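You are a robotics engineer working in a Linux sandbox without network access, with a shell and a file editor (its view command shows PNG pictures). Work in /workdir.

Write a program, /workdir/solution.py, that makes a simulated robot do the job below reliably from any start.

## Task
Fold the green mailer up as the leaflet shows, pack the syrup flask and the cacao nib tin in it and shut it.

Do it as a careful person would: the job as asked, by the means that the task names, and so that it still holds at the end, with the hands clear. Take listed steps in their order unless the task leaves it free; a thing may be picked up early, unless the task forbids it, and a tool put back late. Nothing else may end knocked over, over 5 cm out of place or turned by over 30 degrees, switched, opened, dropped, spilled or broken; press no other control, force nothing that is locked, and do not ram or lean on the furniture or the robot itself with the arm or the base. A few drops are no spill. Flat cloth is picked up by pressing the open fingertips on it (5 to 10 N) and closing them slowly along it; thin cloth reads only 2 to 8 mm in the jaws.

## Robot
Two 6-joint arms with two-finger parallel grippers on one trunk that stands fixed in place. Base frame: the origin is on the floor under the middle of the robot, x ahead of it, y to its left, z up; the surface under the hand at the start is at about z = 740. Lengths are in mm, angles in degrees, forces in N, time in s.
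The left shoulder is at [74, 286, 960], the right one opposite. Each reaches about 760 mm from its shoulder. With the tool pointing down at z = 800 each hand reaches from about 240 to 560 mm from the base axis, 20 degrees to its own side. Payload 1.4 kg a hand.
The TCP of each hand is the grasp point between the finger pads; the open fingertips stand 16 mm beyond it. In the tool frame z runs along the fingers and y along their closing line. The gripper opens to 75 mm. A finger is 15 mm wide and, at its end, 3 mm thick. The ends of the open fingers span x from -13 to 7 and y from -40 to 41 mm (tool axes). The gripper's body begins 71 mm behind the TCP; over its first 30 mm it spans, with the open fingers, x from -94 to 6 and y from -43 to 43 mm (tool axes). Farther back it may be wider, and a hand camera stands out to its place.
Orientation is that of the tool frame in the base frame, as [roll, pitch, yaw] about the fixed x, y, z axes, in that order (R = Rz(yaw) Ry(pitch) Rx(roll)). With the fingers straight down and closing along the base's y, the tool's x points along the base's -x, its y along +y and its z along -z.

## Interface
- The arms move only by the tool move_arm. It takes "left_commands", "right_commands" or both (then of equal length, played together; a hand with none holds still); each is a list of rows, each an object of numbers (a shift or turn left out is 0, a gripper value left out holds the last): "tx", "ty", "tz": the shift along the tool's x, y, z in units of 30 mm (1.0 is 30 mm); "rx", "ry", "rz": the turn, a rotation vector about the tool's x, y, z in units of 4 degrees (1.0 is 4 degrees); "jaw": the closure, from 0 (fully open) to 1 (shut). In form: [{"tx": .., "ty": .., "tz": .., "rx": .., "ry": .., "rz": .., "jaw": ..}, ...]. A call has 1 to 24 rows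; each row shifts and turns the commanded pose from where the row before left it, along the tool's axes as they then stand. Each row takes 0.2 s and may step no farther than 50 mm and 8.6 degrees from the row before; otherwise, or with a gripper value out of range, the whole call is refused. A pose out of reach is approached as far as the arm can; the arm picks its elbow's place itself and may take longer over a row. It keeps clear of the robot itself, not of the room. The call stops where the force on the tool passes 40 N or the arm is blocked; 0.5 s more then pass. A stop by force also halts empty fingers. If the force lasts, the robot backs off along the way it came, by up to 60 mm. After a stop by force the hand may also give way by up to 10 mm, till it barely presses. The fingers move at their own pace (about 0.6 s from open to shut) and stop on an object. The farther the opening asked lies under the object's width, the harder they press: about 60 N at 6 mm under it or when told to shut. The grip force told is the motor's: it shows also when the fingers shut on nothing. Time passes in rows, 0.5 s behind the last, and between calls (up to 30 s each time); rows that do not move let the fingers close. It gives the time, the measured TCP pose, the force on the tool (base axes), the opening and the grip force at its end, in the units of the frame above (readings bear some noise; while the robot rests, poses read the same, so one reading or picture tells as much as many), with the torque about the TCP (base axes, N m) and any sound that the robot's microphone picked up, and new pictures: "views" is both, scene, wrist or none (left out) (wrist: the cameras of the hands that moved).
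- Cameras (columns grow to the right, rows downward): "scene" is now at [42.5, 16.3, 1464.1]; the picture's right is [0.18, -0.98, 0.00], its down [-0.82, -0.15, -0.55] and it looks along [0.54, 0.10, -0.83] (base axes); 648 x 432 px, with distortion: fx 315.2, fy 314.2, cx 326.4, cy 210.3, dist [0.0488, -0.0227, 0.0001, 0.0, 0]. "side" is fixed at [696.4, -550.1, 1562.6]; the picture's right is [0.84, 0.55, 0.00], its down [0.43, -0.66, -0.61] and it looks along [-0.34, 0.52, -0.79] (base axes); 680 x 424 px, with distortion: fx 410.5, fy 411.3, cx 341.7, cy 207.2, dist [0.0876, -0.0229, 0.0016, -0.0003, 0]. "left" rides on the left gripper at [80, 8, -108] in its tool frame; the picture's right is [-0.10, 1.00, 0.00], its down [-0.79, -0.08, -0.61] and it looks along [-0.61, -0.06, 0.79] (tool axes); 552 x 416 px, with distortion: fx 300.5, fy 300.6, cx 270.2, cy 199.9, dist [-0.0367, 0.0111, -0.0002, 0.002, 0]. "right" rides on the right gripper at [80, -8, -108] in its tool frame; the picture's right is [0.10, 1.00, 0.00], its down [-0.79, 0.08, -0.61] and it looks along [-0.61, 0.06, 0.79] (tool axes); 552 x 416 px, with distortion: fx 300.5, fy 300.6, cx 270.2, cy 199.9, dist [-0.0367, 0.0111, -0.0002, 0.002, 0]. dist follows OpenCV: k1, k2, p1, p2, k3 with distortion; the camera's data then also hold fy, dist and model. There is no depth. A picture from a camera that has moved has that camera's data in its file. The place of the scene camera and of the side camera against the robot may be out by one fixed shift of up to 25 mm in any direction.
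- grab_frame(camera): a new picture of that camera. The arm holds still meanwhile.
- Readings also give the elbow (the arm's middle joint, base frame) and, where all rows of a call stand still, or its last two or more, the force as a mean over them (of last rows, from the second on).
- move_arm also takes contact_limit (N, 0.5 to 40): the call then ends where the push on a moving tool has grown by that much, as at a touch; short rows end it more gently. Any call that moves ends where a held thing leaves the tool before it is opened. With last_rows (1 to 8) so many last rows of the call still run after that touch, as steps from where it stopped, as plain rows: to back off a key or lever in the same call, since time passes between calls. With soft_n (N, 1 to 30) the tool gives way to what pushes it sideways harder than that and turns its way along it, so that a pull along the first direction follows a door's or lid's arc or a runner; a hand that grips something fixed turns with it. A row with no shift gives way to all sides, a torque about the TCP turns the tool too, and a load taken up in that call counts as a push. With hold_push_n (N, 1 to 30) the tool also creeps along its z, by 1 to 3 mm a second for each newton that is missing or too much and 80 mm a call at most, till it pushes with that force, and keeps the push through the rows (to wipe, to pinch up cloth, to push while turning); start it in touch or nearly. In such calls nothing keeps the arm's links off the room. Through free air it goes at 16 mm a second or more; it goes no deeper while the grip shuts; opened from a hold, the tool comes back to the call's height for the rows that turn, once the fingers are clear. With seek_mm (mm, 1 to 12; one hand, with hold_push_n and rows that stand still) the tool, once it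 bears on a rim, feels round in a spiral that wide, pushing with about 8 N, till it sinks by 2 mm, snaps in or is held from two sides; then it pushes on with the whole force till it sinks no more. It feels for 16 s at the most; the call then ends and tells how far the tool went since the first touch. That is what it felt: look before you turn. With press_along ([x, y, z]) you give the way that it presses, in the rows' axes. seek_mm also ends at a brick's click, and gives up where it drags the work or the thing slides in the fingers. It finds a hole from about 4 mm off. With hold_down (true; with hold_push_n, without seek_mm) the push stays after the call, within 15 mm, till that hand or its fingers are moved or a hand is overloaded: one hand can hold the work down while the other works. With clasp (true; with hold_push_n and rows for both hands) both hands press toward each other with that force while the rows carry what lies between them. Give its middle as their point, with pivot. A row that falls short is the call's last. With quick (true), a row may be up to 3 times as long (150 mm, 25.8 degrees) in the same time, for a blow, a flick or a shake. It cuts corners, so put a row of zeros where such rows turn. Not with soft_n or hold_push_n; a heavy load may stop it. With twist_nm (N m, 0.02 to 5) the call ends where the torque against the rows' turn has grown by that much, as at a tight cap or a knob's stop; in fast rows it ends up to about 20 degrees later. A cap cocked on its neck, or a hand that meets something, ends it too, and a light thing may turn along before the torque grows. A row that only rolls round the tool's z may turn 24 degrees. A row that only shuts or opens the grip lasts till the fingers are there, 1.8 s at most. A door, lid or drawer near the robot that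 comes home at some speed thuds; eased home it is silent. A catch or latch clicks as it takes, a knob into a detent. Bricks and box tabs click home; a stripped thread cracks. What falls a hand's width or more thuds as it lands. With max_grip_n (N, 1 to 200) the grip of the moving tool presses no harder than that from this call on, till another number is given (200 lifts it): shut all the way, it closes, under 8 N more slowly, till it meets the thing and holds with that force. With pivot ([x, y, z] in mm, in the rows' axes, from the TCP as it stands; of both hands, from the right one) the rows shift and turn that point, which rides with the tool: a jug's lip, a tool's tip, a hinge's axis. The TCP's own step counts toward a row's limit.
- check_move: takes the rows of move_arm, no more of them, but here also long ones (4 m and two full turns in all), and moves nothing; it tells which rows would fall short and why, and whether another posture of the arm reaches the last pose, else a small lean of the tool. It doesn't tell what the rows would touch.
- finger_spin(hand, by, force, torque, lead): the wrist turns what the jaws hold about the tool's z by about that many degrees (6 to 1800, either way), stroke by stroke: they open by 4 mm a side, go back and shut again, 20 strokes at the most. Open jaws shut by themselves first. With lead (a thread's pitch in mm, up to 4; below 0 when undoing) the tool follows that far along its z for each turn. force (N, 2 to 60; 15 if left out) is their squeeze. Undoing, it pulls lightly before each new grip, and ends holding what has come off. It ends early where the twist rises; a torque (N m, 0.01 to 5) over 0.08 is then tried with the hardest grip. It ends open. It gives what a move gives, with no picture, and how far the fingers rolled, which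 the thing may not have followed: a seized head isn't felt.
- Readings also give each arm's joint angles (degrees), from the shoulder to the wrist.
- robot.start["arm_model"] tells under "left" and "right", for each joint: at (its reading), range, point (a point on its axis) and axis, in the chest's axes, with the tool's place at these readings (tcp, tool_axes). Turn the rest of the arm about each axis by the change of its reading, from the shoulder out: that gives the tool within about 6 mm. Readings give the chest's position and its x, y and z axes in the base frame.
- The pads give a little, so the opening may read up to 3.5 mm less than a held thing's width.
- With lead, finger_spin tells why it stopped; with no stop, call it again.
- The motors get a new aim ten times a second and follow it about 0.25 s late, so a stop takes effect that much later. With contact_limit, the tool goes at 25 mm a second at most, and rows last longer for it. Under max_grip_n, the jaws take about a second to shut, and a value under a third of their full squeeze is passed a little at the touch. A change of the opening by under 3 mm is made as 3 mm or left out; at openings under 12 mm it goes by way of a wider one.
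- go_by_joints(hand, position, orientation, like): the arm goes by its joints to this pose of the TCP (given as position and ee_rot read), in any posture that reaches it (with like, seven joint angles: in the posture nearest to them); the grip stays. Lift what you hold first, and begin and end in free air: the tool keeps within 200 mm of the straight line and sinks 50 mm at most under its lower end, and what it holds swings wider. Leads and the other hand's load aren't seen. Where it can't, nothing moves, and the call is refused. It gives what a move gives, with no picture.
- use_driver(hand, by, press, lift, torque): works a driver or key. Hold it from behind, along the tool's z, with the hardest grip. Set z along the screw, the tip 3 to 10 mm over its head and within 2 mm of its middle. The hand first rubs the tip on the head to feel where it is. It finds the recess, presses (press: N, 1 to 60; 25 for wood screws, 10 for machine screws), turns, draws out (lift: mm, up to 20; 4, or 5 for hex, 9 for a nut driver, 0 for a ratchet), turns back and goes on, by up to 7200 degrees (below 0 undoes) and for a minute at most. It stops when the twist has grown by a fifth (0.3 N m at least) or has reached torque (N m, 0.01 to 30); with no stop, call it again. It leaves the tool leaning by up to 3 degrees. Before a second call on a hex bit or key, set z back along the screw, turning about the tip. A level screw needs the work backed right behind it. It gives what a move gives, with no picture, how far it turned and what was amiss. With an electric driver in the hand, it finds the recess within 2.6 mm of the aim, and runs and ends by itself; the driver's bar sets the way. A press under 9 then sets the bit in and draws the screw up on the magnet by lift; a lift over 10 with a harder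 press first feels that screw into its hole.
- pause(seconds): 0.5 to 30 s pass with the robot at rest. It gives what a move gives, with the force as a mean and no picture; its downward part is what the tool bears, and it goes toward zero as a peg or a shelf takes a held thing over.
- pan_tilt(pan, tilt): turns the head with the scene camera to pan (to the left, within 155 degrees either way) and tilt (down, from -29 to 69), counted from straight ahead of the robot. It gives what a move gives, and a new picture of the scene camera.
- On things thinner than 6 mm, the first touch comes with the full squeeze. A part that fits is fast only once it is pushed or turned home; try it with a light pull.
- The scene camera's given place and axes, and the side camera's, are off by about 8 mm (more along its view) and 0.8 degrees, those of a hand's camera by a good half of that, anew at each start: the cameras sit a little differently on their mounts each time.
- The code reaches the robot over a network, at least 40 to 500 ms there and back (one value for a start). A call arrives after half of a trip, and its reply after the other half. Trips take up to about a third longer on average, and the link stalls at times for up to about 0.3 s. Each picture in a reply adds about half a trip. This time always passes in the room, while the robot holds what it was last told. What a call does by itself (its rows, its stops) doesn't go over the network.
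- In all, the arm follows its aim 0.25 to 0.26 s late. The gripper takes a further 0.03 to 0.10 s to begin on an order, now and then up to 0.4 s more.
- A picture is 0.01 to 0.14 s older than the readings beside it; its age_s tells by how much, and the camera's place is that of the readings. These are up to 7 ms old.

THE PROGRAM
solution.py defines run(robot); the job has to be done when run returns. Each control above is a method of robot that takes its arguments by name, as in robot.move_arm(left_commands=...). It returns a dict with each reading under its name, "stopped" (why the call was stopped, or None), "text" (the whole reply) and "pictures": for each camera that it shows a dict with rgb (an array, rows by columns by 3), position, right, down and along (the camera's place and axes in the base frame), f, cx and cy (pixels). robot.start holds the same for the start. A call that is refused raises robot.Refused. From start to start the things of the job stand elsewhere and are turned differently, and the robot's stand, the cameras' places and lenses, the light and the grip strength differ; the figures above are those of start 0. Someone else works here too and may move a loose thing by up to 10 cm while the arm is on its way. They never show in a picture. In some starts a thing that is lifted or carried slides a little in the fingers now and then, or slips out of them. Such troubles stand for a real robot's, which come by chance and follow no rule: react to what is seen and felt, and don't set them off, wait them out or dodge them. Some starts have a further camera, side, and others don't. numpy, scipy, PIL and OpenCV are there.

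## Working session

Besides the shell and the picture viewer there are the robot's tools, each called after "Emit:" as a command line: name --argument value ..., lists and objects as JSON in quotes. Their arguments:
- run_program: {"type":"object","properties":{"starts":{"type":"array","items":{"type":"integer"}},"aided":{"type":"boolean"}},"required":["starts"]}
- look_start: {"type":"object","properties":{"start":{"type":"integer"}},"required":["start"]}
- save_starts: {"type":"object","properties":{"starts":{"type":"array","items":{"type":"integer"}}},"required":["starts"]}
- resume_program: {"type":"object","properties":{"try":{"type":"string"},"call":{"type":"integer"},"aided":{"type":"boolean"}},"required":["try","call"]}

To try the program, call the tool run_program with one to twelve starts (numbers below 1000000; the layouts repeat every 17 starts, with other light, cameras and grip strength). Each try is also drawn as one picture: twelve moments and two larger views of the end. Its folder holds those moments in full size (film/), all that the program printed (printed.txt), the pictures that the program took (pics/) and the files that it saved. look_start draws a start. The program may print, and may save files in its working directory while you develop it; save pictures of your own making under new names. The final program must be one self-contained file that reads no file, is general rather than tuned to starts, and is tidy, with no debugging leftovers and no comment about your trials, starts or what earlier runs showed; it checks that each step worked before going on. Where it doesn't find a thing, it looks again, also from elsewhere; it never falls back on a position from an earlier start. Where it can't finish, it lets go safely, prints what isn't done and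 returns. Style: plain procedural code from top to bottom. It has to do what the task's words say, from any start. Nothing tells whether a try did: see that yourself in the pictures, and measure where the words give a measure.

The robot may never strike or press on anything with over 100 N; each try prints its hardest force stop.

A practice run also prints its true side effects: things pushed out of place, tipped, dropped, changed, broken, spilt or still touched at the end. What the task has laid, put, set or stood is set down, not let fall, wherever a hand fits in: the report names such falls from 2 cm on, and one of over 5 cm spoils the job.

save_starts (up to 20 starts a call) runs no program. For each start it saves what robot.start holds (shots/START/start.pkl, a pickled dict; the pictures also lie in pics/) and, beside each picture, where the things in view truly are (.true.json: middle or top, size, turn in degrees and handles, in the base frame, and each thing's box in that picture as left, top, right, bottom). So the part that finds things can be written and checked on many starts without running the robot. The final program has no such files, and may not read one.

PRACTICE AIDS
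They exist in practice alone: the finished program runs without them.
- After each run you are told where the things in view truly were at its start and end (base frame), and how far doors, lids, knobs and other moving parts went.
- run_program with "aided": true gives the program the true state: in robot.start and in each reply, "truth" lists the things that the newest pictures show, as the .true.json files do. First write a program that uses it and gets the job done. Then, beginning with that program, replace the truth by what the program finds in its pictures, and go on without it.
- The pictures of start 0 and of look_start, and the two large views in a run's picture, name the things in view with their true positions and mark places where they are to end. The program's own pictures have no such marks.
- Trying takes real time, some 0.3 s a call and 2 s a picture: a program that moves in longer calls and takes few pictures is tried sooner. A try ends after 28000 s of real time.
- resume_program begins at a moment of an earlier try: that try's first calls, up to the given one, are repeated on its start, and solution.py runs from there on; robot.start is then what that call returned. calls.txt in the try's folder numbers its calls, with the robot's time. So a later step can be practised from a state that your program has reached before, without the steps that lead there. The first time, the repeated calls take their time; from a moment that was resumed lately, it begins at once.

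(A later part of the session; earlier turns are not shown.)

```bash
cd /workdir; ls; wc -l arms.py cams.py mailer.py eyes.py job.py harness.py; cat arms.py
```

```text
__pycache__
arms.py
cal.pkl
cam.py
cams.py
crop.py
d1.txt
d2.txt
dry.py
drydir
eyes.py
harness.py
job.py
job0.py
job_built.py
mailer.py
mk.py
model.py
mont.py
obs.py
old
ot.py
pics
runs
shots
smoke.py
solution.py
start0
t.py
truth.py
v
vt.py
  297 arms.py
  147 cams.py
   66 mailer.py
  170 eyes.py
  790 job.py
   95 harness.py
 1565 total
import re
from collections import namedtuple

import cv2
import numpy as np
from scipy.optimize import least_squares, minimize
from scipy.spatial.transform import Rotation

HANDS = ('left', 'right')
TABLE = 740.0
CARD = 2.8
S = {}


class Setback(Exception):
    """A step did not go as meant."""


# ---------------------------------------------------------------- geometry

def vec(*a):
    return np.array(a, float)


def norm(v):
    return float(np.linalg.norm(v))


def unit(v):
    return np.asarray(v, float) / norm(v)


def rv(v):
    return cv2.Rodrigues(np.radians(np.asarray(v, float)))[0]


def rlog(R):
    return Rotation.from_matrix(R).as_rotvec(degrees=True)


def rot(axis, angle):
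    a = np.radians(np.asarray(angle, float))
    i, j = (axis + 1) % 3, (axis + 2) % 3
    R = np.zeros(a.shape + (3, 3))
    R[..., axis, axis] = 1
    R[..., i, i] = R[..., j, j] = np.cos(a)
    R[..., j, i] = np.sin(a)
    R[..., i, j] = -np.sin(a)
    return R


def frame(z, x):
    z = unit(z)
    x = unit(np.asarray(x, float) - z * (z @ x))
    return np.column_stack([x, np.cross(z, x), z])


def compose(a, b):
    return a[0] + a[1] @ b[0], a[1] @ b[1]


def invert(a):
    return -a[1].T @ a[0], a[1].T


def blend(a, b, f):
    return a[0] + (b[0] - a[0]) * f, a[1] @ rv(rlog(a[1].T @ b[1]) * f)


# ---------------------------------------------------------------- arms

DOWN = frame([0, 0, -1], vec(-1, 0, 0))
TIP = vec(44, 0, 182.3)
LIMITS = np.array([[-148, 173], [-88, 118], [2, 175], [-88, 88], [2, 178], [-118, 118]], float)
STIFFNESS = vec(80, 80, 80, 10, 10, 10)
# place and turn of a working point of the hand, the force and moment (N, N mm) that it exerts there,
# and that point from the fingertips
Spot = namedtuple('Spot', 'p R push point')
# joint offsets, sag per N m, shift of the arm's foot, shift and turn of its camera
ARM_MEAN = vec(0, 0, 0, 0, 0, 0, 0, .05, .3, .7, .5, 0, 0, 0, 0, 0, 0, 0, 0, 0, 0)
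ARM_SPREAD = vec(1, 1, 2, 3, 3, 3, .01, .15, .3, .8, .8, .01, 7, 4, 3, 5, 5, 5, .4, .4, .4)


def side(hand):
    return 1 if hand == 'left' else -1


def other(hand):
    return 'right' if hand == 'left' else 'left'


def spot(pose, push=(0, 0, 0), point=(0, 0, 0), twist=(0, 0, 0)):
    return Spot(vec(*pose[0]), pose[1], vec(*push, *twist), vec(*point))


def chain(hand, q):
    """Fingertip poses, joint places and joint axes for rows of joint angles."""
    s = side(hand)
    q = np.atleast_2d(q)
    links = [[60, 300 * s, 960], [20, 0, 0], [0, 0, 264], [-60, 0, 245], [0, 0, -74], [0, 0, 0]]
    signs = vec(-s, 1, 1, 1, s, s)
    angles = (q - [0, 0, 0, 180, 90, 0]) * signs
    p, R, places, axes = np.zeros((len(q), 3)), np.tile(np.eye(3), (len(q), 1, 1)), [], []
    for k, axis in enumerate((2, 1, 1, 1, 0, 2)):
        p = p + R @ vec(*links[k])
        R = R @ rot(axis, angles[:, k])
        places.append(p)
        axes.append(R[:, :, axis] * signs[k])
    R = R @ DOWN
    return p + R @ TIP, R, np.stack(places, 1), np.stack(axes, 1)


def ik(hand, pose):
    """Joint angles for a fingertip pose, and their margin to the limits."""
    s = side(hand)
    w = pose[0] - pose[1] @ TIP - [60, s * 300, 960]
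    heading = np.degrees(np.arctan2(w[1], w[0]))
    M = rot(2, -heading) @ pose[1] @ DOWN.T
    pitch = np.arctan2(M[0, 2], M[2, 2])
    swing = np.degrees(np.arcsin(np.clip(-M[1, 2], -1, 1)))
    roll = np.degrees(np.arctan2(M[1, 0], M[1, 1]))
    r, z = np.hypot(w[0], w[1]) - 20 + 74 * np.sin(pitch), w[2] + 74 * np.cos(pitch)
    fore, d = np.hypot(60, 245), np.hypot(r, z)
    bend = np.arccos(np.clip((d * d - 264 ** 2 - fore ** 2) / (528 * fore), -1, 1))
    upper = np.degrees(np.arctan2(r, z) - np.arctan2(fore * np.sin(bend), 264 + fore * np.cos(bend)))
    elbow = np.degrees(bend + np.arctan2(60, 245))
    q = vec(-s * heading, upper, elbow, np.degrees(pitch) + 180 - upper - elbow, 90 + s * swing, s * roll)
    return q, min((q - LIMITS[:, 0]).min(), (LIMITS[:, 1] - q).min(), (264 + fore - d) / 2)


def true_poses(hand, q, x):
    """Where the fingertips really are at the joint readings q, given the arm's errors x."""
    _, R, O, A = chain(hand, q)
    load = np.zeros((len(O), 6))
    masses = [(1.2, (O[:, 1] + O[:, 2]) / 2, 2), (1.0, (O[:, 2] + O[:, 3]) / 2, 3),
              (.45, .3 * O[:, 3] + .7 * O[:, 4], 4), (1.1, O[:, 4] + R @ vec(5, 0, 55), 6)]
    for mass, place, k in masses:
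        load[:, :k] += (np.cross(place[:, None] - O, [0, 0, -.00981 * mass]) * A).sum(-1)[:, :k]
    p, R, _, _ = chain(hand, q + x[:6] + x[6:12] * load)
    return p + x[12:15], R


def corrected(hand, pose, bend=0):
    """The true pose at a pose as read; bend is a further turn of the joints."""
    q = ik(hand, pose)[0]
    p0, R0, _, _ = chain(hand, q)
    p, R = true_poses(hand, q + bend, S['arm'][hand])
    return pose[0] + p[0] - p0[0], R[0] @ R0[0].T @ pose[1]


def commanded(hand, goal):
    """What to command so that the soft arm gets to a spot and pushes there as the spot says."""
    pose = goal.p - goal.R @ goal.point, goal.R
    guess = pose[0], rv(rlog(pose[1]))
    for _ in range(4):
        p, R = corrected(hand, guess)
        guess = guess[0] + pose[0] - p, guess[1] @ rv(rlog(R.T @ pose[1]))
    q = ik(hand, guess)[0]
    p0, R0, O, A = chain(hand, q)
    torque = ((np.cross(goal.p - O[0], goal.push[:3]) + goal.push[3:]) * A[0]).sum(1) / 1000
    p, R, _, _ = chain(hand, q + torque * (np.degrees(1 / STIFFNESS) + S['arm'][hand][6:12]))
    return guess[0] + p[0] - p0[0], R[0] @ R0[0].T @ guess[1]


def reading(hand, reply=None):
    reply = reply or S['reply']
    R = Rotation.from_euler('xyz', reply[hand + '_ee_rot'], degrees=True).as_matrix()
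    return vec(*reply[hand + '_position']) + 16 * R[:, 2], R


def tip(hand):
    """The true pose of the fingertips, with what the load bends beyond the motors."""
    pose = reading(hand)
    torque = STIFFNESS * np.radians(ik(hand, pose)[0] - ik(hand, S['command'][hand])[0])
    return corrected(hand, pose, torque * S['arm'][hand][6:12])


def here(hand):
    """The spot where the hand's working point is."""
    p, R = tip(hand)
    point = S['aim'][hand].point
    return Spot(p + R @ point, R, np.zeros(6), point)


def opening(hand):
    return S['reply'][hand + '_opening']


def rest_at_reading(hand):
    S['command'][hand] = reading(hand)
    S['aim'][hand] = here(hand)


def begin(robot):
    S.update(robot=robot, reply=robot.start, arm={h: ARM_MEAN.copy() for h in HANDS}, command={}, clicks=0)
    S['aim'] = {h: Spot(None, None, None, np.zeros(3)) for h in HANDS}
    for h in HANDS:
        rest_at_reading(h)


def between(a, b, f):
    return Spot(*blend(a, b, f), a.push + (b.push - a.push) * f, a.point + (b.point - a.point) * f)


def rows_for(hand, spots):
    rows, (p, R) = [], S['command'][hand]
    for goal in spots:
        q, Q = commanded(hand, goal)
        step = np.r_[R.T @ (q - 16 * Q[:, 2] - p + 16 * R[:, 2]) / 30, rlog(R.T @ Q) / 4]
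        rows.append(dict(zip(('tx', 'ty', 'tz', 'rx', 'ry', 'rz'), step.tolist())))
        p, R = q, Q
    return rows, (p, R)


def move(paths, step=35.0, gap=None, gradual=False, rest=0, holding=False, **options):
    """Take one hand or both through lists of spots, in step, and set the fingers' gap on the way."""
    paths = {h: [S['aim'][h]] + (path if isinstance(path, list) else [path]) for h, path in paths.items()}
    legs = max(len(path) for path in paths.values())
    spots = {h: [] for h in paths}
    for k in range(1, legs):
        ends = {h: (path + path[-1:] * legs)[k - 1:k + 1] for h, path in paths.items()}
        n = 1
        for h, (a, b) in ends.items():
            c, d = commanded(h, a), commanded(h, b)
            n = max(n, norm(b.p - a.p) / step, norm(d[0] - c[0]) / max(step, 15), norm(rlog(c[1].T @ d[1])) / 7)
        for h, (a, b) in ends.items():
            spots[h] += [between(a, b, f) for f in np.linspace(0, 1, int(np.ceil(n)) + 1)[1:]]
    spots = {h: path + path[-1:] * rest for h, path in spots.items()}
    count = max(len(path) for path in spots.values())
    began = {h: opening(h) for h in spots}
    for first in range(0, count, 24):
        arguments = {k: v for k, v in options.items() if k != 'views' or first + 24 >= count}
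        for h, path in spots.items():
            rows, S['command'][h] = rows_for(h, path[first:first + 24])
            width = gap.get(h) if isinstance(gap, dict) else gap
            if width is not None:
                for k, row in enumerate(rows, first + 1):
                    share = min(1, k / (count - rest)) if gradual else 1
                    row['jaw'] = float(np.clip(1 - (began[h] + (width - began[h]) * share) / 75, 0, 1))
            arguments[h + '_commands'], S['aim'][h] = rows, path[first:first + 24][-1]
        S['reply'] = reply = S['robot'].move_arm(**arguments)
        S['clicks'] += str(reply.get('heard')).count('click')
        if reply['stopped'] or 'as far as the arm can' in reply['text']:
            for h in paths:
                rest_at_reading(h)
            lost = re.search(r'row (\d+).*left the tool', reply['stopped'] or '')
            if holding or not lost:
                raise Setback(reply['stopped'] or 'a place is out of reach')
            return move({h: path[first + int(lost[1]) - 1:] for h, path in spots.items()}, 40, gap, gradual, **options)


def go(hand, *path, **options):
    move({hand: list(path)}, **options)


def go_both(path_of, **options):
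    move({h: path_of(h) for h in HANDS}, **options)


def shifted(goal, by):
    return goal._replace(p=goal.p + by)


def slack(goal):
    return goal._replace(push=np.zeros(6))


def lag(hand, goal, mask=(1, 1, 1)):
    """What the hand lacks of a spot along those of the mailer's axes that the mask names."""
    return S['box'][1] @ (S['box'][1].T @ (goal.p - here(hand).p) * mask)


def near(hand, *path, tolerance=3, tries=3, mask=(1, 1, 1), **options):
    """Go along a path, then shift the command by what the hand still lacks; gives that shift."""
    go(hand, *path, **options)
    bias = np.zeros(3)
    for _ in range(tries):
        if norm(lag(hand, path[-1], mask)) < tolerance:
            break
        bias = bias + lag(hand, path[-1], mask)
        go(hand, shifted(path[-1], bias), holding=options.get('holding', False))
    return bias


def track(hand, *path, **options):
    """Go leg by leg, shifting the command by the lag of the legs before."""
    bias = np.zeros(3)
    for goal in path:
        go(hand, shifted(goal, bias), **options)
        bias = np.clip(bias + .8 * lag(hand, goal), -30, 30)


def swing(hand, goal):
    """A way to a spot along which the joints turn evenly."""
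    a, b = (ik(hand, (g.p - g.R @ g.point, g.R))[0] for g in (S['aim'][hand], goal))
    legs = int(abs(a - b).max() / 25) + 1
    return [spot(pose) for pose in zip(*chain(hand, np.linspace(a, b, legs + 1))[:2])][1:-1] + [goal]
```

```bash
cd /workdir; cat job.py | head -420
```

```text
# ---------------------------------------------------------------- looking

# how far ahead the folding needs the table; a blank that lies farther out shows more of it to be free
ROOM = 612


def park(*hands, wide=False, **options):
    """Take hands to where they hide nothing of the mailer, or with wide nothing of the table."""
    for _ in range(2):
        goals = {h: spot((vec(230, 500 * side(h), 950) if wide else vec(290, 340 * side(h), 935), DOWN)) for h in hands}
        away = [h for h in hands if norm(S['aim'][h].p - goals[h].p) > 1 or options]
        if away:
            move({h: goals[h] for h in away}, **options)
        for h in away:
            if norm(reading(h)[0] - S['command'][h][0]) > 9:
                rest_at_reading(h)
        options = {}


def scene_view():
    view = view_of(S['robot'].grab_frame(camera='scene')['pictures']['scene'], S['eye'])
    return view._replace(known=view.known * S['plain'])


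def wrist_view(hand):
    picture = S['robot'].grab_frame(camera=hand)['pictures'][hand]
    return view_of(picture, compose(tip(hand), mount(hand, S['arm'][hand])))


def set_place(place):
    S['place'], S['box'] = vec(*place), box_frame(place)


def survey(*free, scan=()):
    """Find the mailer anew, with the angles of the named creases."""
    for _ in range(2):
        view = scene_view()
        if S['packed']:
            cv2.fillConvexPoly(view.known, np.int32(block(view, vec(130, 76, 46), S['place'])), 0)
        fits = [fit_mailer(view, S['place'], S['folds'], free, scan)]
        if fits[0][2] > .05:
            guess = search_mailer(view, S['place'], S['folds'], range(-40, 41, 8))
            fits.append(fit_mailer(view, guess, S['folds'], free, scan))
        place, folds, amiss = min(fits, key=lambda fit: fit[2])
        if amiss < .2:
            set_place(place)
            S['folds'] = folds
            return folds
    raise Setback('the mailer is not seen as expected')


def find_blank():
    """Turn the head till the flat blank is in view; gives the picture and the blank's rough place."""
    for pan, tilt in ((0, 62), (25, 62), (-25, 62), (0, 45)):
        picture = S['robot'].pan_tilt(pan=pan, tilt=tilt)['pictures']['scene']
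        view = view_of(picture, camera_pose(picture))
        guess = search_mailer(view, vec(370, 0, -90), {}, range(-180, 180, 8))
        place, _, amiss = fit_mailer(view, search_mailer(view, guess, {}, range(-6, 7, 3)), {})
        if amiss < .15 and drawn(view, place, {}, (0, 0, *view.green.shape[::-1])).sum() > 3000:
            return picture, place
    raise Setback('the mailer is not found')


def measure_arms():
    """Learn the errors of both arms and of the cameras from views of the flat blank."""
    park(*HANDS, wide=True)
    picture, guess = find_blank()
    blank, views, tips = box_frame(guess), {h: [] for h in HANDS}, {h: [] for h in HANDS}
    set_place((np.clip(guess[0], 350, 385), guess[1] / 3, -90))
    for h in HANDS:
        s = side(h)
        for x, y, z, turn, gap in ((110, 0, 95, (-80, 42, 0), 75), (90, -10, 90, (-40, 25, 0), 0),
                                   (40, -10, 110, (0, 10, 0), 75), (130, -10, 70, (0, 35, 12), 0),
                                   (10, -20, 80, (45, 25, 0), 0), (50, 30, 80, (90, 20, 10), 0),
                                   (0, 20, 100, (90, 15, 25), 0), (90, 0, 70, (100, 0, 0), 0)):
            go(h, at((-s * x, y, z), ori(h, *turn)), gap=gap, rest=1, views='wrist')
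            tips[h] += fingertips(h, S['reply'])
            fit = fit_flat(S['reply']['pictures'][h], compose(invert(blank), compose(tip(h), mount(h, S['arm'][h]))))
            if fit:
                views[h].append(dict(fit, q=ik(h, reading(h))[0]))
        park(h, wide=True)
    last, place = find_blank()
    if min(len(v) for v in views.values()) < 5 or norm(place - guess) > 3:
        return False
    calibrate(views, tips, S['robot'].start['pictures'], guess, vec(20, 20, 2))
    set_place(S['place'])
    fit = fit_flat(last, compose(invert(blank), camera_pose(last)), 2)
    if not fit:
        return False
    S['eye'] = compose(S['box'], fit['pose'])
    view = view_of(last, S['eye'])
    own = cv2.dilate(drawn(view, S['place'], {}, (0, 0, *view.green.shape[::-1])), np.ones((9, 9), np.uint8))
    S['plain'] = np.float32(cv2.dilate(np.uint8((view.green > .4) & (own < .1)), np.ones((5, 5), np.uint8)) == 0)
    S['limit'] = max(ROOM, (OUTLINE @ S['box'][1][0, :2]).max() + S['place'][0] + 8)
    return True


def locate(name):
    """An item's place on the table: from the head, else from the hands."""
    park(*HANDS, wide=True)
    place = find_item(scene_view(), name)
    for h in HANDS:
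        for x, y in ((330, 430), (400, 270)):
            if place is None:
                go(h, spot((vec(x, y * side(h), 950), DOWN)))
                place = find_item(wrist_view(h), name)
                park(h, wide=True)
    if place is None:
        raise Setback('the ' + name + ' is not found')
    return place


# ---------------------------------------------------------------- making room

def from_shoulder(hand, p):
    return vec(p[0] - 60, p[1] - 300 * side(hand))


def stretched(hand, p, push=(0, 0, 0)):
    """Fingers down on a point, leaning toward their shoulder as far as the reach needs."""
    way = from_shoulder(hand, p)
    lean = np.clip((norm(way) - 380) / 4.5, 0, 45)
    return spot((p, rot(2, np.degrees(np.arctan2(way[1], way[0])) - 90) @ ori(hand, 70, 15, lean)), push)


def drag(ways):
    """Press shut fingers on a thing and slide it over the table along lists of points."""
    move({h: swing(h, stretched(h, way[0] + [0, 0, 100])) for h, way in ways.items()}, gap=0)
    move({h: stretched(h, way[0] + [0, 0, 15]) for h, way in ways.items()})
    move({h: [stretched(h, way[0]), stretched(h, way[0], (0, 0, -7))] for h, way in ways.items()}, step=10)
    if all(abs(here(h).p[2] - way[0][2]) < 9 for h, way in ways.items()):
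        move({h: [stretched(h, p, vec(0, 0, -7) + 2.5 * (q - o) / (norm(q - o) + 1))
                  for p, o, q in zip(way, way[:1] + way, way[1:] + way[-1:])] for h, way in ways.items()}, step=18)
    move({h: [stretched(h, here(h).p + [0, 0, z]) for z in (4, 110)] for h in ways})


def hand_for(place):
    return 'left' if place[1] > S['place'][1] else 'right'


def slide_item(name, place):
    """Slide an item to its hand's side of the table, clear of the mailer and within easy reach."""
    hand = hand_for(place)
    start = vec(*place[:2], TABLE + ITEMS[name][2])
    goal = vec(np.clip(place[0], 330, 440), side(hand) * np.clip(side(hand) * place[1], 425, 500), start[2])
    while abs(local((goal, DOWN))[0][0]) < 325 and abs(goal[1]) < 560:
        goal[1] += 10 * side(hand)
    drag({hand: list(np.linspace(start, goal, 4))})


def clear_item(name):
    for _ in range(4):
        place = locate(name)
        if abs(place[1]) > (390 if place[0] < 480 else 315) and norm(from_shoulder(hand_for(place), place)) < 450:
            return True
        slide_item(name, place)


def straighten(goal, leeway):
    """Slide the mailer by its side walls, which still lie flat, to a place before the robot."""
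    for _ in range(4):
        park(*HANDS)
        survey()
        if (abs(S['place'] - goal) < leeway).all():
            return True
        frames = [box_frame(p) for p in np.linspace(S['place'], goal, 4)]
        drag({h: [p + R @ vec(-side(h) * 150, 0, CARD) for p, R in frames] for h in HANDS})


# ---------------------------------------------------------------- front and back wall

FOLD_X, FOLD_YAW = 380, -44


def pad(hand, lean, roll=0, yaw=0):
    """A finger's flat side toward the mailer's middle, the hand leaning out to its own side."""
    s = side(hand)
    return rot(2, s * yaw) @ rot(1, -s * lean) @ rot(0, roll) @ ori(hand)


def finger(R, way, gap, x=0):
    """The tip of the finger that lies toward a direction."""
    return x, np.sign(R[:, 1] @ vec(*way)) * gap / 2, 0


def tilted(point, y, yaw, angle):
    """The mailer's pose when it is tipped back about its line y, whose middle is at a point."""
    R = rot(2, yaw) @ rot(0, -angle)
    return vec(*point) - R @ vec(0, y, 0), R


def pinch(hand, goal, **options):
    go(hand, goal, gap=0, rest=3, max_grip_n=200, **options)
    if not .8 < opening(hand) < 5:
        raise Setback('the ' + hand + ' hand missed the card')


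def scoop(hand):
    """Get a fingertip under the flat side wall: lift its edge by friction, which leaves it ajar, then slide in."""
    s = -side(hand)

    def edge(lean, x, z, inward=0, up=0):
        R = pad(hand, lean, 5, 10)
        return at((s * x, -5, z), R, (-s * inward, 0, up), finger(R, (s, 0, -.5), 40, 5))

    go(hand, edge(12, 245, 110), edge(12, 245, 50), gap=40)
    go(hand, edge(12, 243, 14), edge(12, 243, 0, 0, -2.5), step=20)
    z = local(here(hand))[0][2]
    go(hand, edge(12, 236, z, 2, -2.5), edge(12, 236, z, 3.5, -2.5), edge(12, 236, z, 3), edge(12, 235, z + 16, 3, 1),
       step=4)
    go(hand, edge(12, 235, z + 16), edge(12, 250, z + 18), edge(30, 246, z + 10), edge(30, 244, z + 1, 0, -2.5),
       step=12)
    go(hand, edge(30, 236, z + 1, 3.5, -2.5), edge(55, 235, z + 2, 3.5, -2), edge(55, 215, z + 2, 2.5, -1), step=5)


def lift_blank():
    """The right hand takes the blank by a side wall and stands it up, and the left takes its front wall."""
    def weight(z, push=0):
        return at((0, 0, z), ori('left', 90, 25), (0, 0, -push))

    def lining(share):
        return panel('right lining', {'right wall': 9 - 4 * share, 'right top': 9 - 9 * share,
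                                      'right lining': 9 - 9 * share})

    go('left', weight(110), weight(40), gap=66)
    go('left', weight(8), weight(5, 14), step=20)
    scoop('right')
    edge = compose(S['box'], compose(lining(0), (vec(206, 10, CARD / 2), rot(2, -30) @ ori('right', 0, 90))))
    go('right', spot(edge, point=finger(edge[1], (0, 0, -1), 40)), step=10)
    pinch('right', spot(edge), step=7)
    grip = compose(invert(compose(S['box'], lining(0))), tip('right'))
    start, yaw = compose(S['box'], (vec(0, 297.3, 0), DOWN))[0], S['place'][2]
    poses = [tilted(start + (vec(545, 0, TABLE) - start) * f, 297.3, yaw + (-100 - yaw) * f, angle)
             for angle, f in ((8, 0), (16, 0), (24, .2), (32, .5), (40, .8), (48, 1))]
    go('left', weight(8), weight(150), wall_spot(poses[-1], -100, 10), gap=75)
    S['box'] = poses[-1]  # dev
    go('right', *[spot(compose(compose(pose, lining(min(1, .3 * k))), grip)) for k, pose in enumerate(poses, 1)],
       step=25, holding=True)
    go('left', wall_spot(poses[-1], 12, 10), step=20)
    pinch('left', wall_spot(poses[-1], 12, 10))
    held = S['aim']['right']
    go('right', held, gap=40, rest=2)
    go('right', shifted(held, -70 * held.R[:, 2]), spot((vec(280, -380, 940), DOWN)))


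def wall_spot(pose, depth, lean):
    """Where the left hand pinches the front wall, with its tips so far past the wall's crease."""
    return spot(compose(pose, (vec(-35, depth - 56.5, CARD / 2), rot(0, 90) @ ori('left', 90, lean))))


def about(held, line, push, moment):
    """The same grip, pressing a crease (a point of it and its direction) on the table and bending it."""
    return spot((line[0], held.R), (0, 0, -push), held.R.T @ (line[0] - held.p), -moment * line[1])


def fold_back_wall():
    """With the lid on the table, the base is tipped over it, well past upright as the card springs back."""
    def hang(angle, push=0, moment=0, x=FOLD_X, y=0, z=0, yaw=FOLD_YAW):
        pose = tilted((x, y, TABLE + z), 56.5, yaw, angle)
        S['box'] = pose; S['folds'] = {'back': angle - np.degrees(np.arcsin(z / 241))}  # dev
        return about(wall_spot(pose, 1, 10), (pose[0] + pose[1] @ [-35, 56.5, 0], pose[1][:, 0]), push, moment)

    go('left', hang(55, 1, 100, 370, 8, 150, -96), hang(62, 1, 150, 375, 0, 100, -70), hang(70, 2, 200, z=55),
       step=25, holding=True)
    go('left', hang(80, 3, 300, z=20), hang(90, 9, 380), hang(136, 12, 570), step=15, holding=True)
    go('left', hang(90, 7, 240), hang(56, 1), step=15, holding=True)
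    go('left', hang(56), gap=10, rest=1)


def fold_front_wall():
    """The hand takes the front wall short of its crease, lays the base down and bends the wall over it."""
    def bend(point, yaw, tilt, angle, push, moment):
        pose = tilted(point, -56.5, yaw, tilt)
        S['box'] = pose; S['folds'] = {'back': 55, 'front': angle - tilt}  # dev
        held = wall_spot(compose(pose, panel('front', {'front': angle - tilt})), -32, 25)
        return about(held, (point + pose[1] @ [-35, 0, CARD / 2], pose[1][:, 0]), push, moment)

    def crease(tilt):
        p, R = tilted((FOLD_X, 0, TABLE), 56.5, FOLD_YAW, tilt)
        return p - 56.5 * R[:, 1]

    held = wall_spot(tilted((FOLD_X, 0, TABLE), 56.5, FOLD_YAW, 56), -32, 25)
    go('left', held, step=15)
    pinch('left', held)
    low = vec(FOLD_X - 12, 0, TABLE)
    go('left', bend(crease(35) + [6, 0, 0], FOLD_YAW, 35, 66, 1, 130),
       bend((crease(12) + low) / 2 + [6, 0, 12], FOLD_YAW, 12, 76, 2, 260), bend(low, FOLD_YAW, 0, 85, 6, 360),
       step=20, holding=True)
    go('left', bend(low, FOLD_YAW, 0, 136, 9, 570), step=15, holding=True)
    go('left', bend(low, FOLD_YAW, 0, 90, 4, 240), bend(low, FOLD_YAW, 0, 80, 2, 170),
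       bend(vec(319, 0, TABLE), -90, 0, 80, 2, 170), step=20, holding=True)
    held = slack(S['aim']['left'])
    go('left', held, gap=75, rest=2)
    go('left', shifted(held, [0, 0, 70]))


def raise_end_walls():
    if not straighten((min(360, S['limit'] - 303), 0, -85), (14, 25, 5)):
        return False
    lift_blank()
    fold_back_wall()
    fold_front_wall()
    set_place((368, 5, -90))
    S['folds'] = {'front': 71, 'back': 56}
    park(*HANDS)
    folds = survey('front', 'back')
    return folds['front'] > 52 and folds['back'] > 42


# ---------------------------------------------------------------- ears and side walls

ENDS = {'back': 1, 'front': -1}


def holder(hand, z, push=0):
    """Two fingertips on the base, near the hand's own side."""
    x, out, back = (46, 18, 12) if hand == 'left' else (38, 12, 18)
    s, R = side(hand), ori(hand, 0, out, back)
    return at((-s * (x + z * out / 150), -3 - z * back / 110, z), R, (0, 0, -push), finger(R, (-s, 0, -.5), 30))


def hold(hand):
    go(hand, holder(hand, 150), holder(hand, 40), gap=30)
    go(hand, holder(hand, 8), holder(hand, 3, 18), step=15)
    if local(here(hand))[0][2] > 16:
        raise Setback('the ' + hand + ' hand did not get down to the base')


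def unhold(hand):
    go(hand, holder(hand, 8), holder(hand, 150))


def sweep_ear(hand, end):
    """Shut fingers push an ear in from outside and nearly flat against its wall, so that it stays square."""
    s, t, name = -side(hand), ENDS[end], f'{hand} {end} ear'
    R = rot(2, -s * 14) @ ori(hand, -66, 43) if t > 0 else rot(2, s * 6) @ ori(hand, -82, 43)
    wall, ear = S['folds'][end], S['folds'].get(name, 0)

    def on_ear(angle, push):
        folds = {name: angle, end: np.interp(angle, [0, 20, 50, 115], [wall + 5, wall / 2 + 46, wall / 2 + 50, 60])}
        if ear > 45:
            folds[end] = 60
        S['folds'].update(folds)  # dev
        return at(on(name, folds, (s * 124, t * 83, -3)), R, push * panel(name, folds)[1][:, 2])

    if ear > 45:
        go(hand, at((s * 170, t * 40, 80), R), at((s * 125, t * 45, 42), R), gap=0)
        go(hand, on_ear(80, 1), step=12)
    else:
        go(hand, at((s * 190, t * 60, 90), R), at((s * 185, t * 95, 60), R), at((s * 165, t * 103, 27), R),
           at((s * 126, t * 103, 27), R), gap=0)
        go(hand, on_ear(0, 1), on_ear(20, 2.4), on_ear(45, 2.4), on_ear(70, 2.4), on_ear(95, 2.3), step=12)
    near(hand, on_ear(115, 2.2), on_ear(140, 2), on_ear(162, 2), step=12, mask=(1, 1, 0), tolerance=5, tries=1)
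    go(hand, on_ear(125, 1), on_ear(90, 0), at((s * 140, t * 40, 45), R), at((s * 200, t * 20, 80), R), step=20)
    S['folds'].update({name: 80, end: 55})


def fold_ears(hand):
    ears = [f'{hand} {end} ear' for end in ENDS]
    survey(*ENDS, scan=ears)
    hold(other(hand))
    for _ in range(3):
        for end, ear in zip(ENDS, ears):
            if S['folds'][ear] < 70:
                sweep_ear(hand, end)
        folds = survey(*ENDS, scan=ears)
        if min(folds[ear] for ear in ears) >= 70:
            break
    unhold(other(hand))
    park(*HANDS)
    return min(folds[ear] for ear in ears) > 62


def on_door(hand, angle, r, lean, push):
    """The lower fingertip under a side wall that stands at an angle."""
    s, c, n = -side(hand), np.cos(np.radians(angle)), np.sin(np.radians(angle))
    R = rot(0, angle / 10) @ pad(hand, lean)
    S['folds'][hand + ' wall'] = angle  # dev
    return at((s * (93.2 + r * c + 1.4 * n), -5, 1.4 + r * n - 1.4 * c), R, (-s * push * n, 0, push * c),
              finger(R, (s, 0, -.5), 75, 5))


def raise_door(hand, *further):
    """Swing a side wall up while its lining is still straight."""
    if S['folds'].get(hand + ' wall', 0) < 20:
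        scoop(hand)
    else:
        go(hand, at((-side(hand) * 260, -14, 110), pad(hand, 45)), wrapping(hand, 66, 245, 30, gap=20), gap=20)
    go(hand, on_door(hand, 20, 85, 60, 1), step=12, gap=75, gradual=True)
    near(hand, on_door(hand, 35, 72, 60, 2), *(on_door(hand, *k) for k in further), step=12, mask=(1, 0, 0),
         tolerance=4, tries=2)


def crease_right_wall():
    """Bend the right wall far over, so that it stands high enough to clear the ears when the end walls rise."""
    survey(*ENDS, scan=['right wall'])
    hold('left')
    raise_door('right', (60, 64, 55, 2.5), (90, 62, 40, 2.5), (122, 62, 30, 3.8))
    go('right', *(on_door('right', *k) for k in ((90, 64, 40, 2), (60, 68, 50, 0), (45, 76, 55, 0), (45, 175, 55, 0))),
       step=20)
    S['folds'].update({'right wall': 62, 'back': 46, 'front': 55})
    unhold('left')
    park(*HANDS)
    return survey(*ENDS, 'right front ear', 'right back ear', scan=['right wall'])['right wall'] > 52


def draw_wall(end):
    """The edge of a finger presses on a left ear's top and draws it inward, which lifts its wall."""
    t, R = ENDS[end], ori('left', -90, 47)
    y = np.clip(abs(on('left ' + end + ' ear', S['folds'], (-138, t * 111, 0))[1]), 46, 64)

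    def on_top(y, z, down=0, inward=0):
        return at((-74, t * y, z), R, (0, -t * inward, -down), finger(R, (0, t, 0), 24, -5))

    go('left', on_top(y, 100), gap=24)
    go('left', on_top(y, 78), on_top(y, 70, 4), step=8)
    S['folds'][end] = 80  # dev
    go('left', on_top(42, 68, 5, .5), on_top(26, 66, 5, .5), step=8)
```

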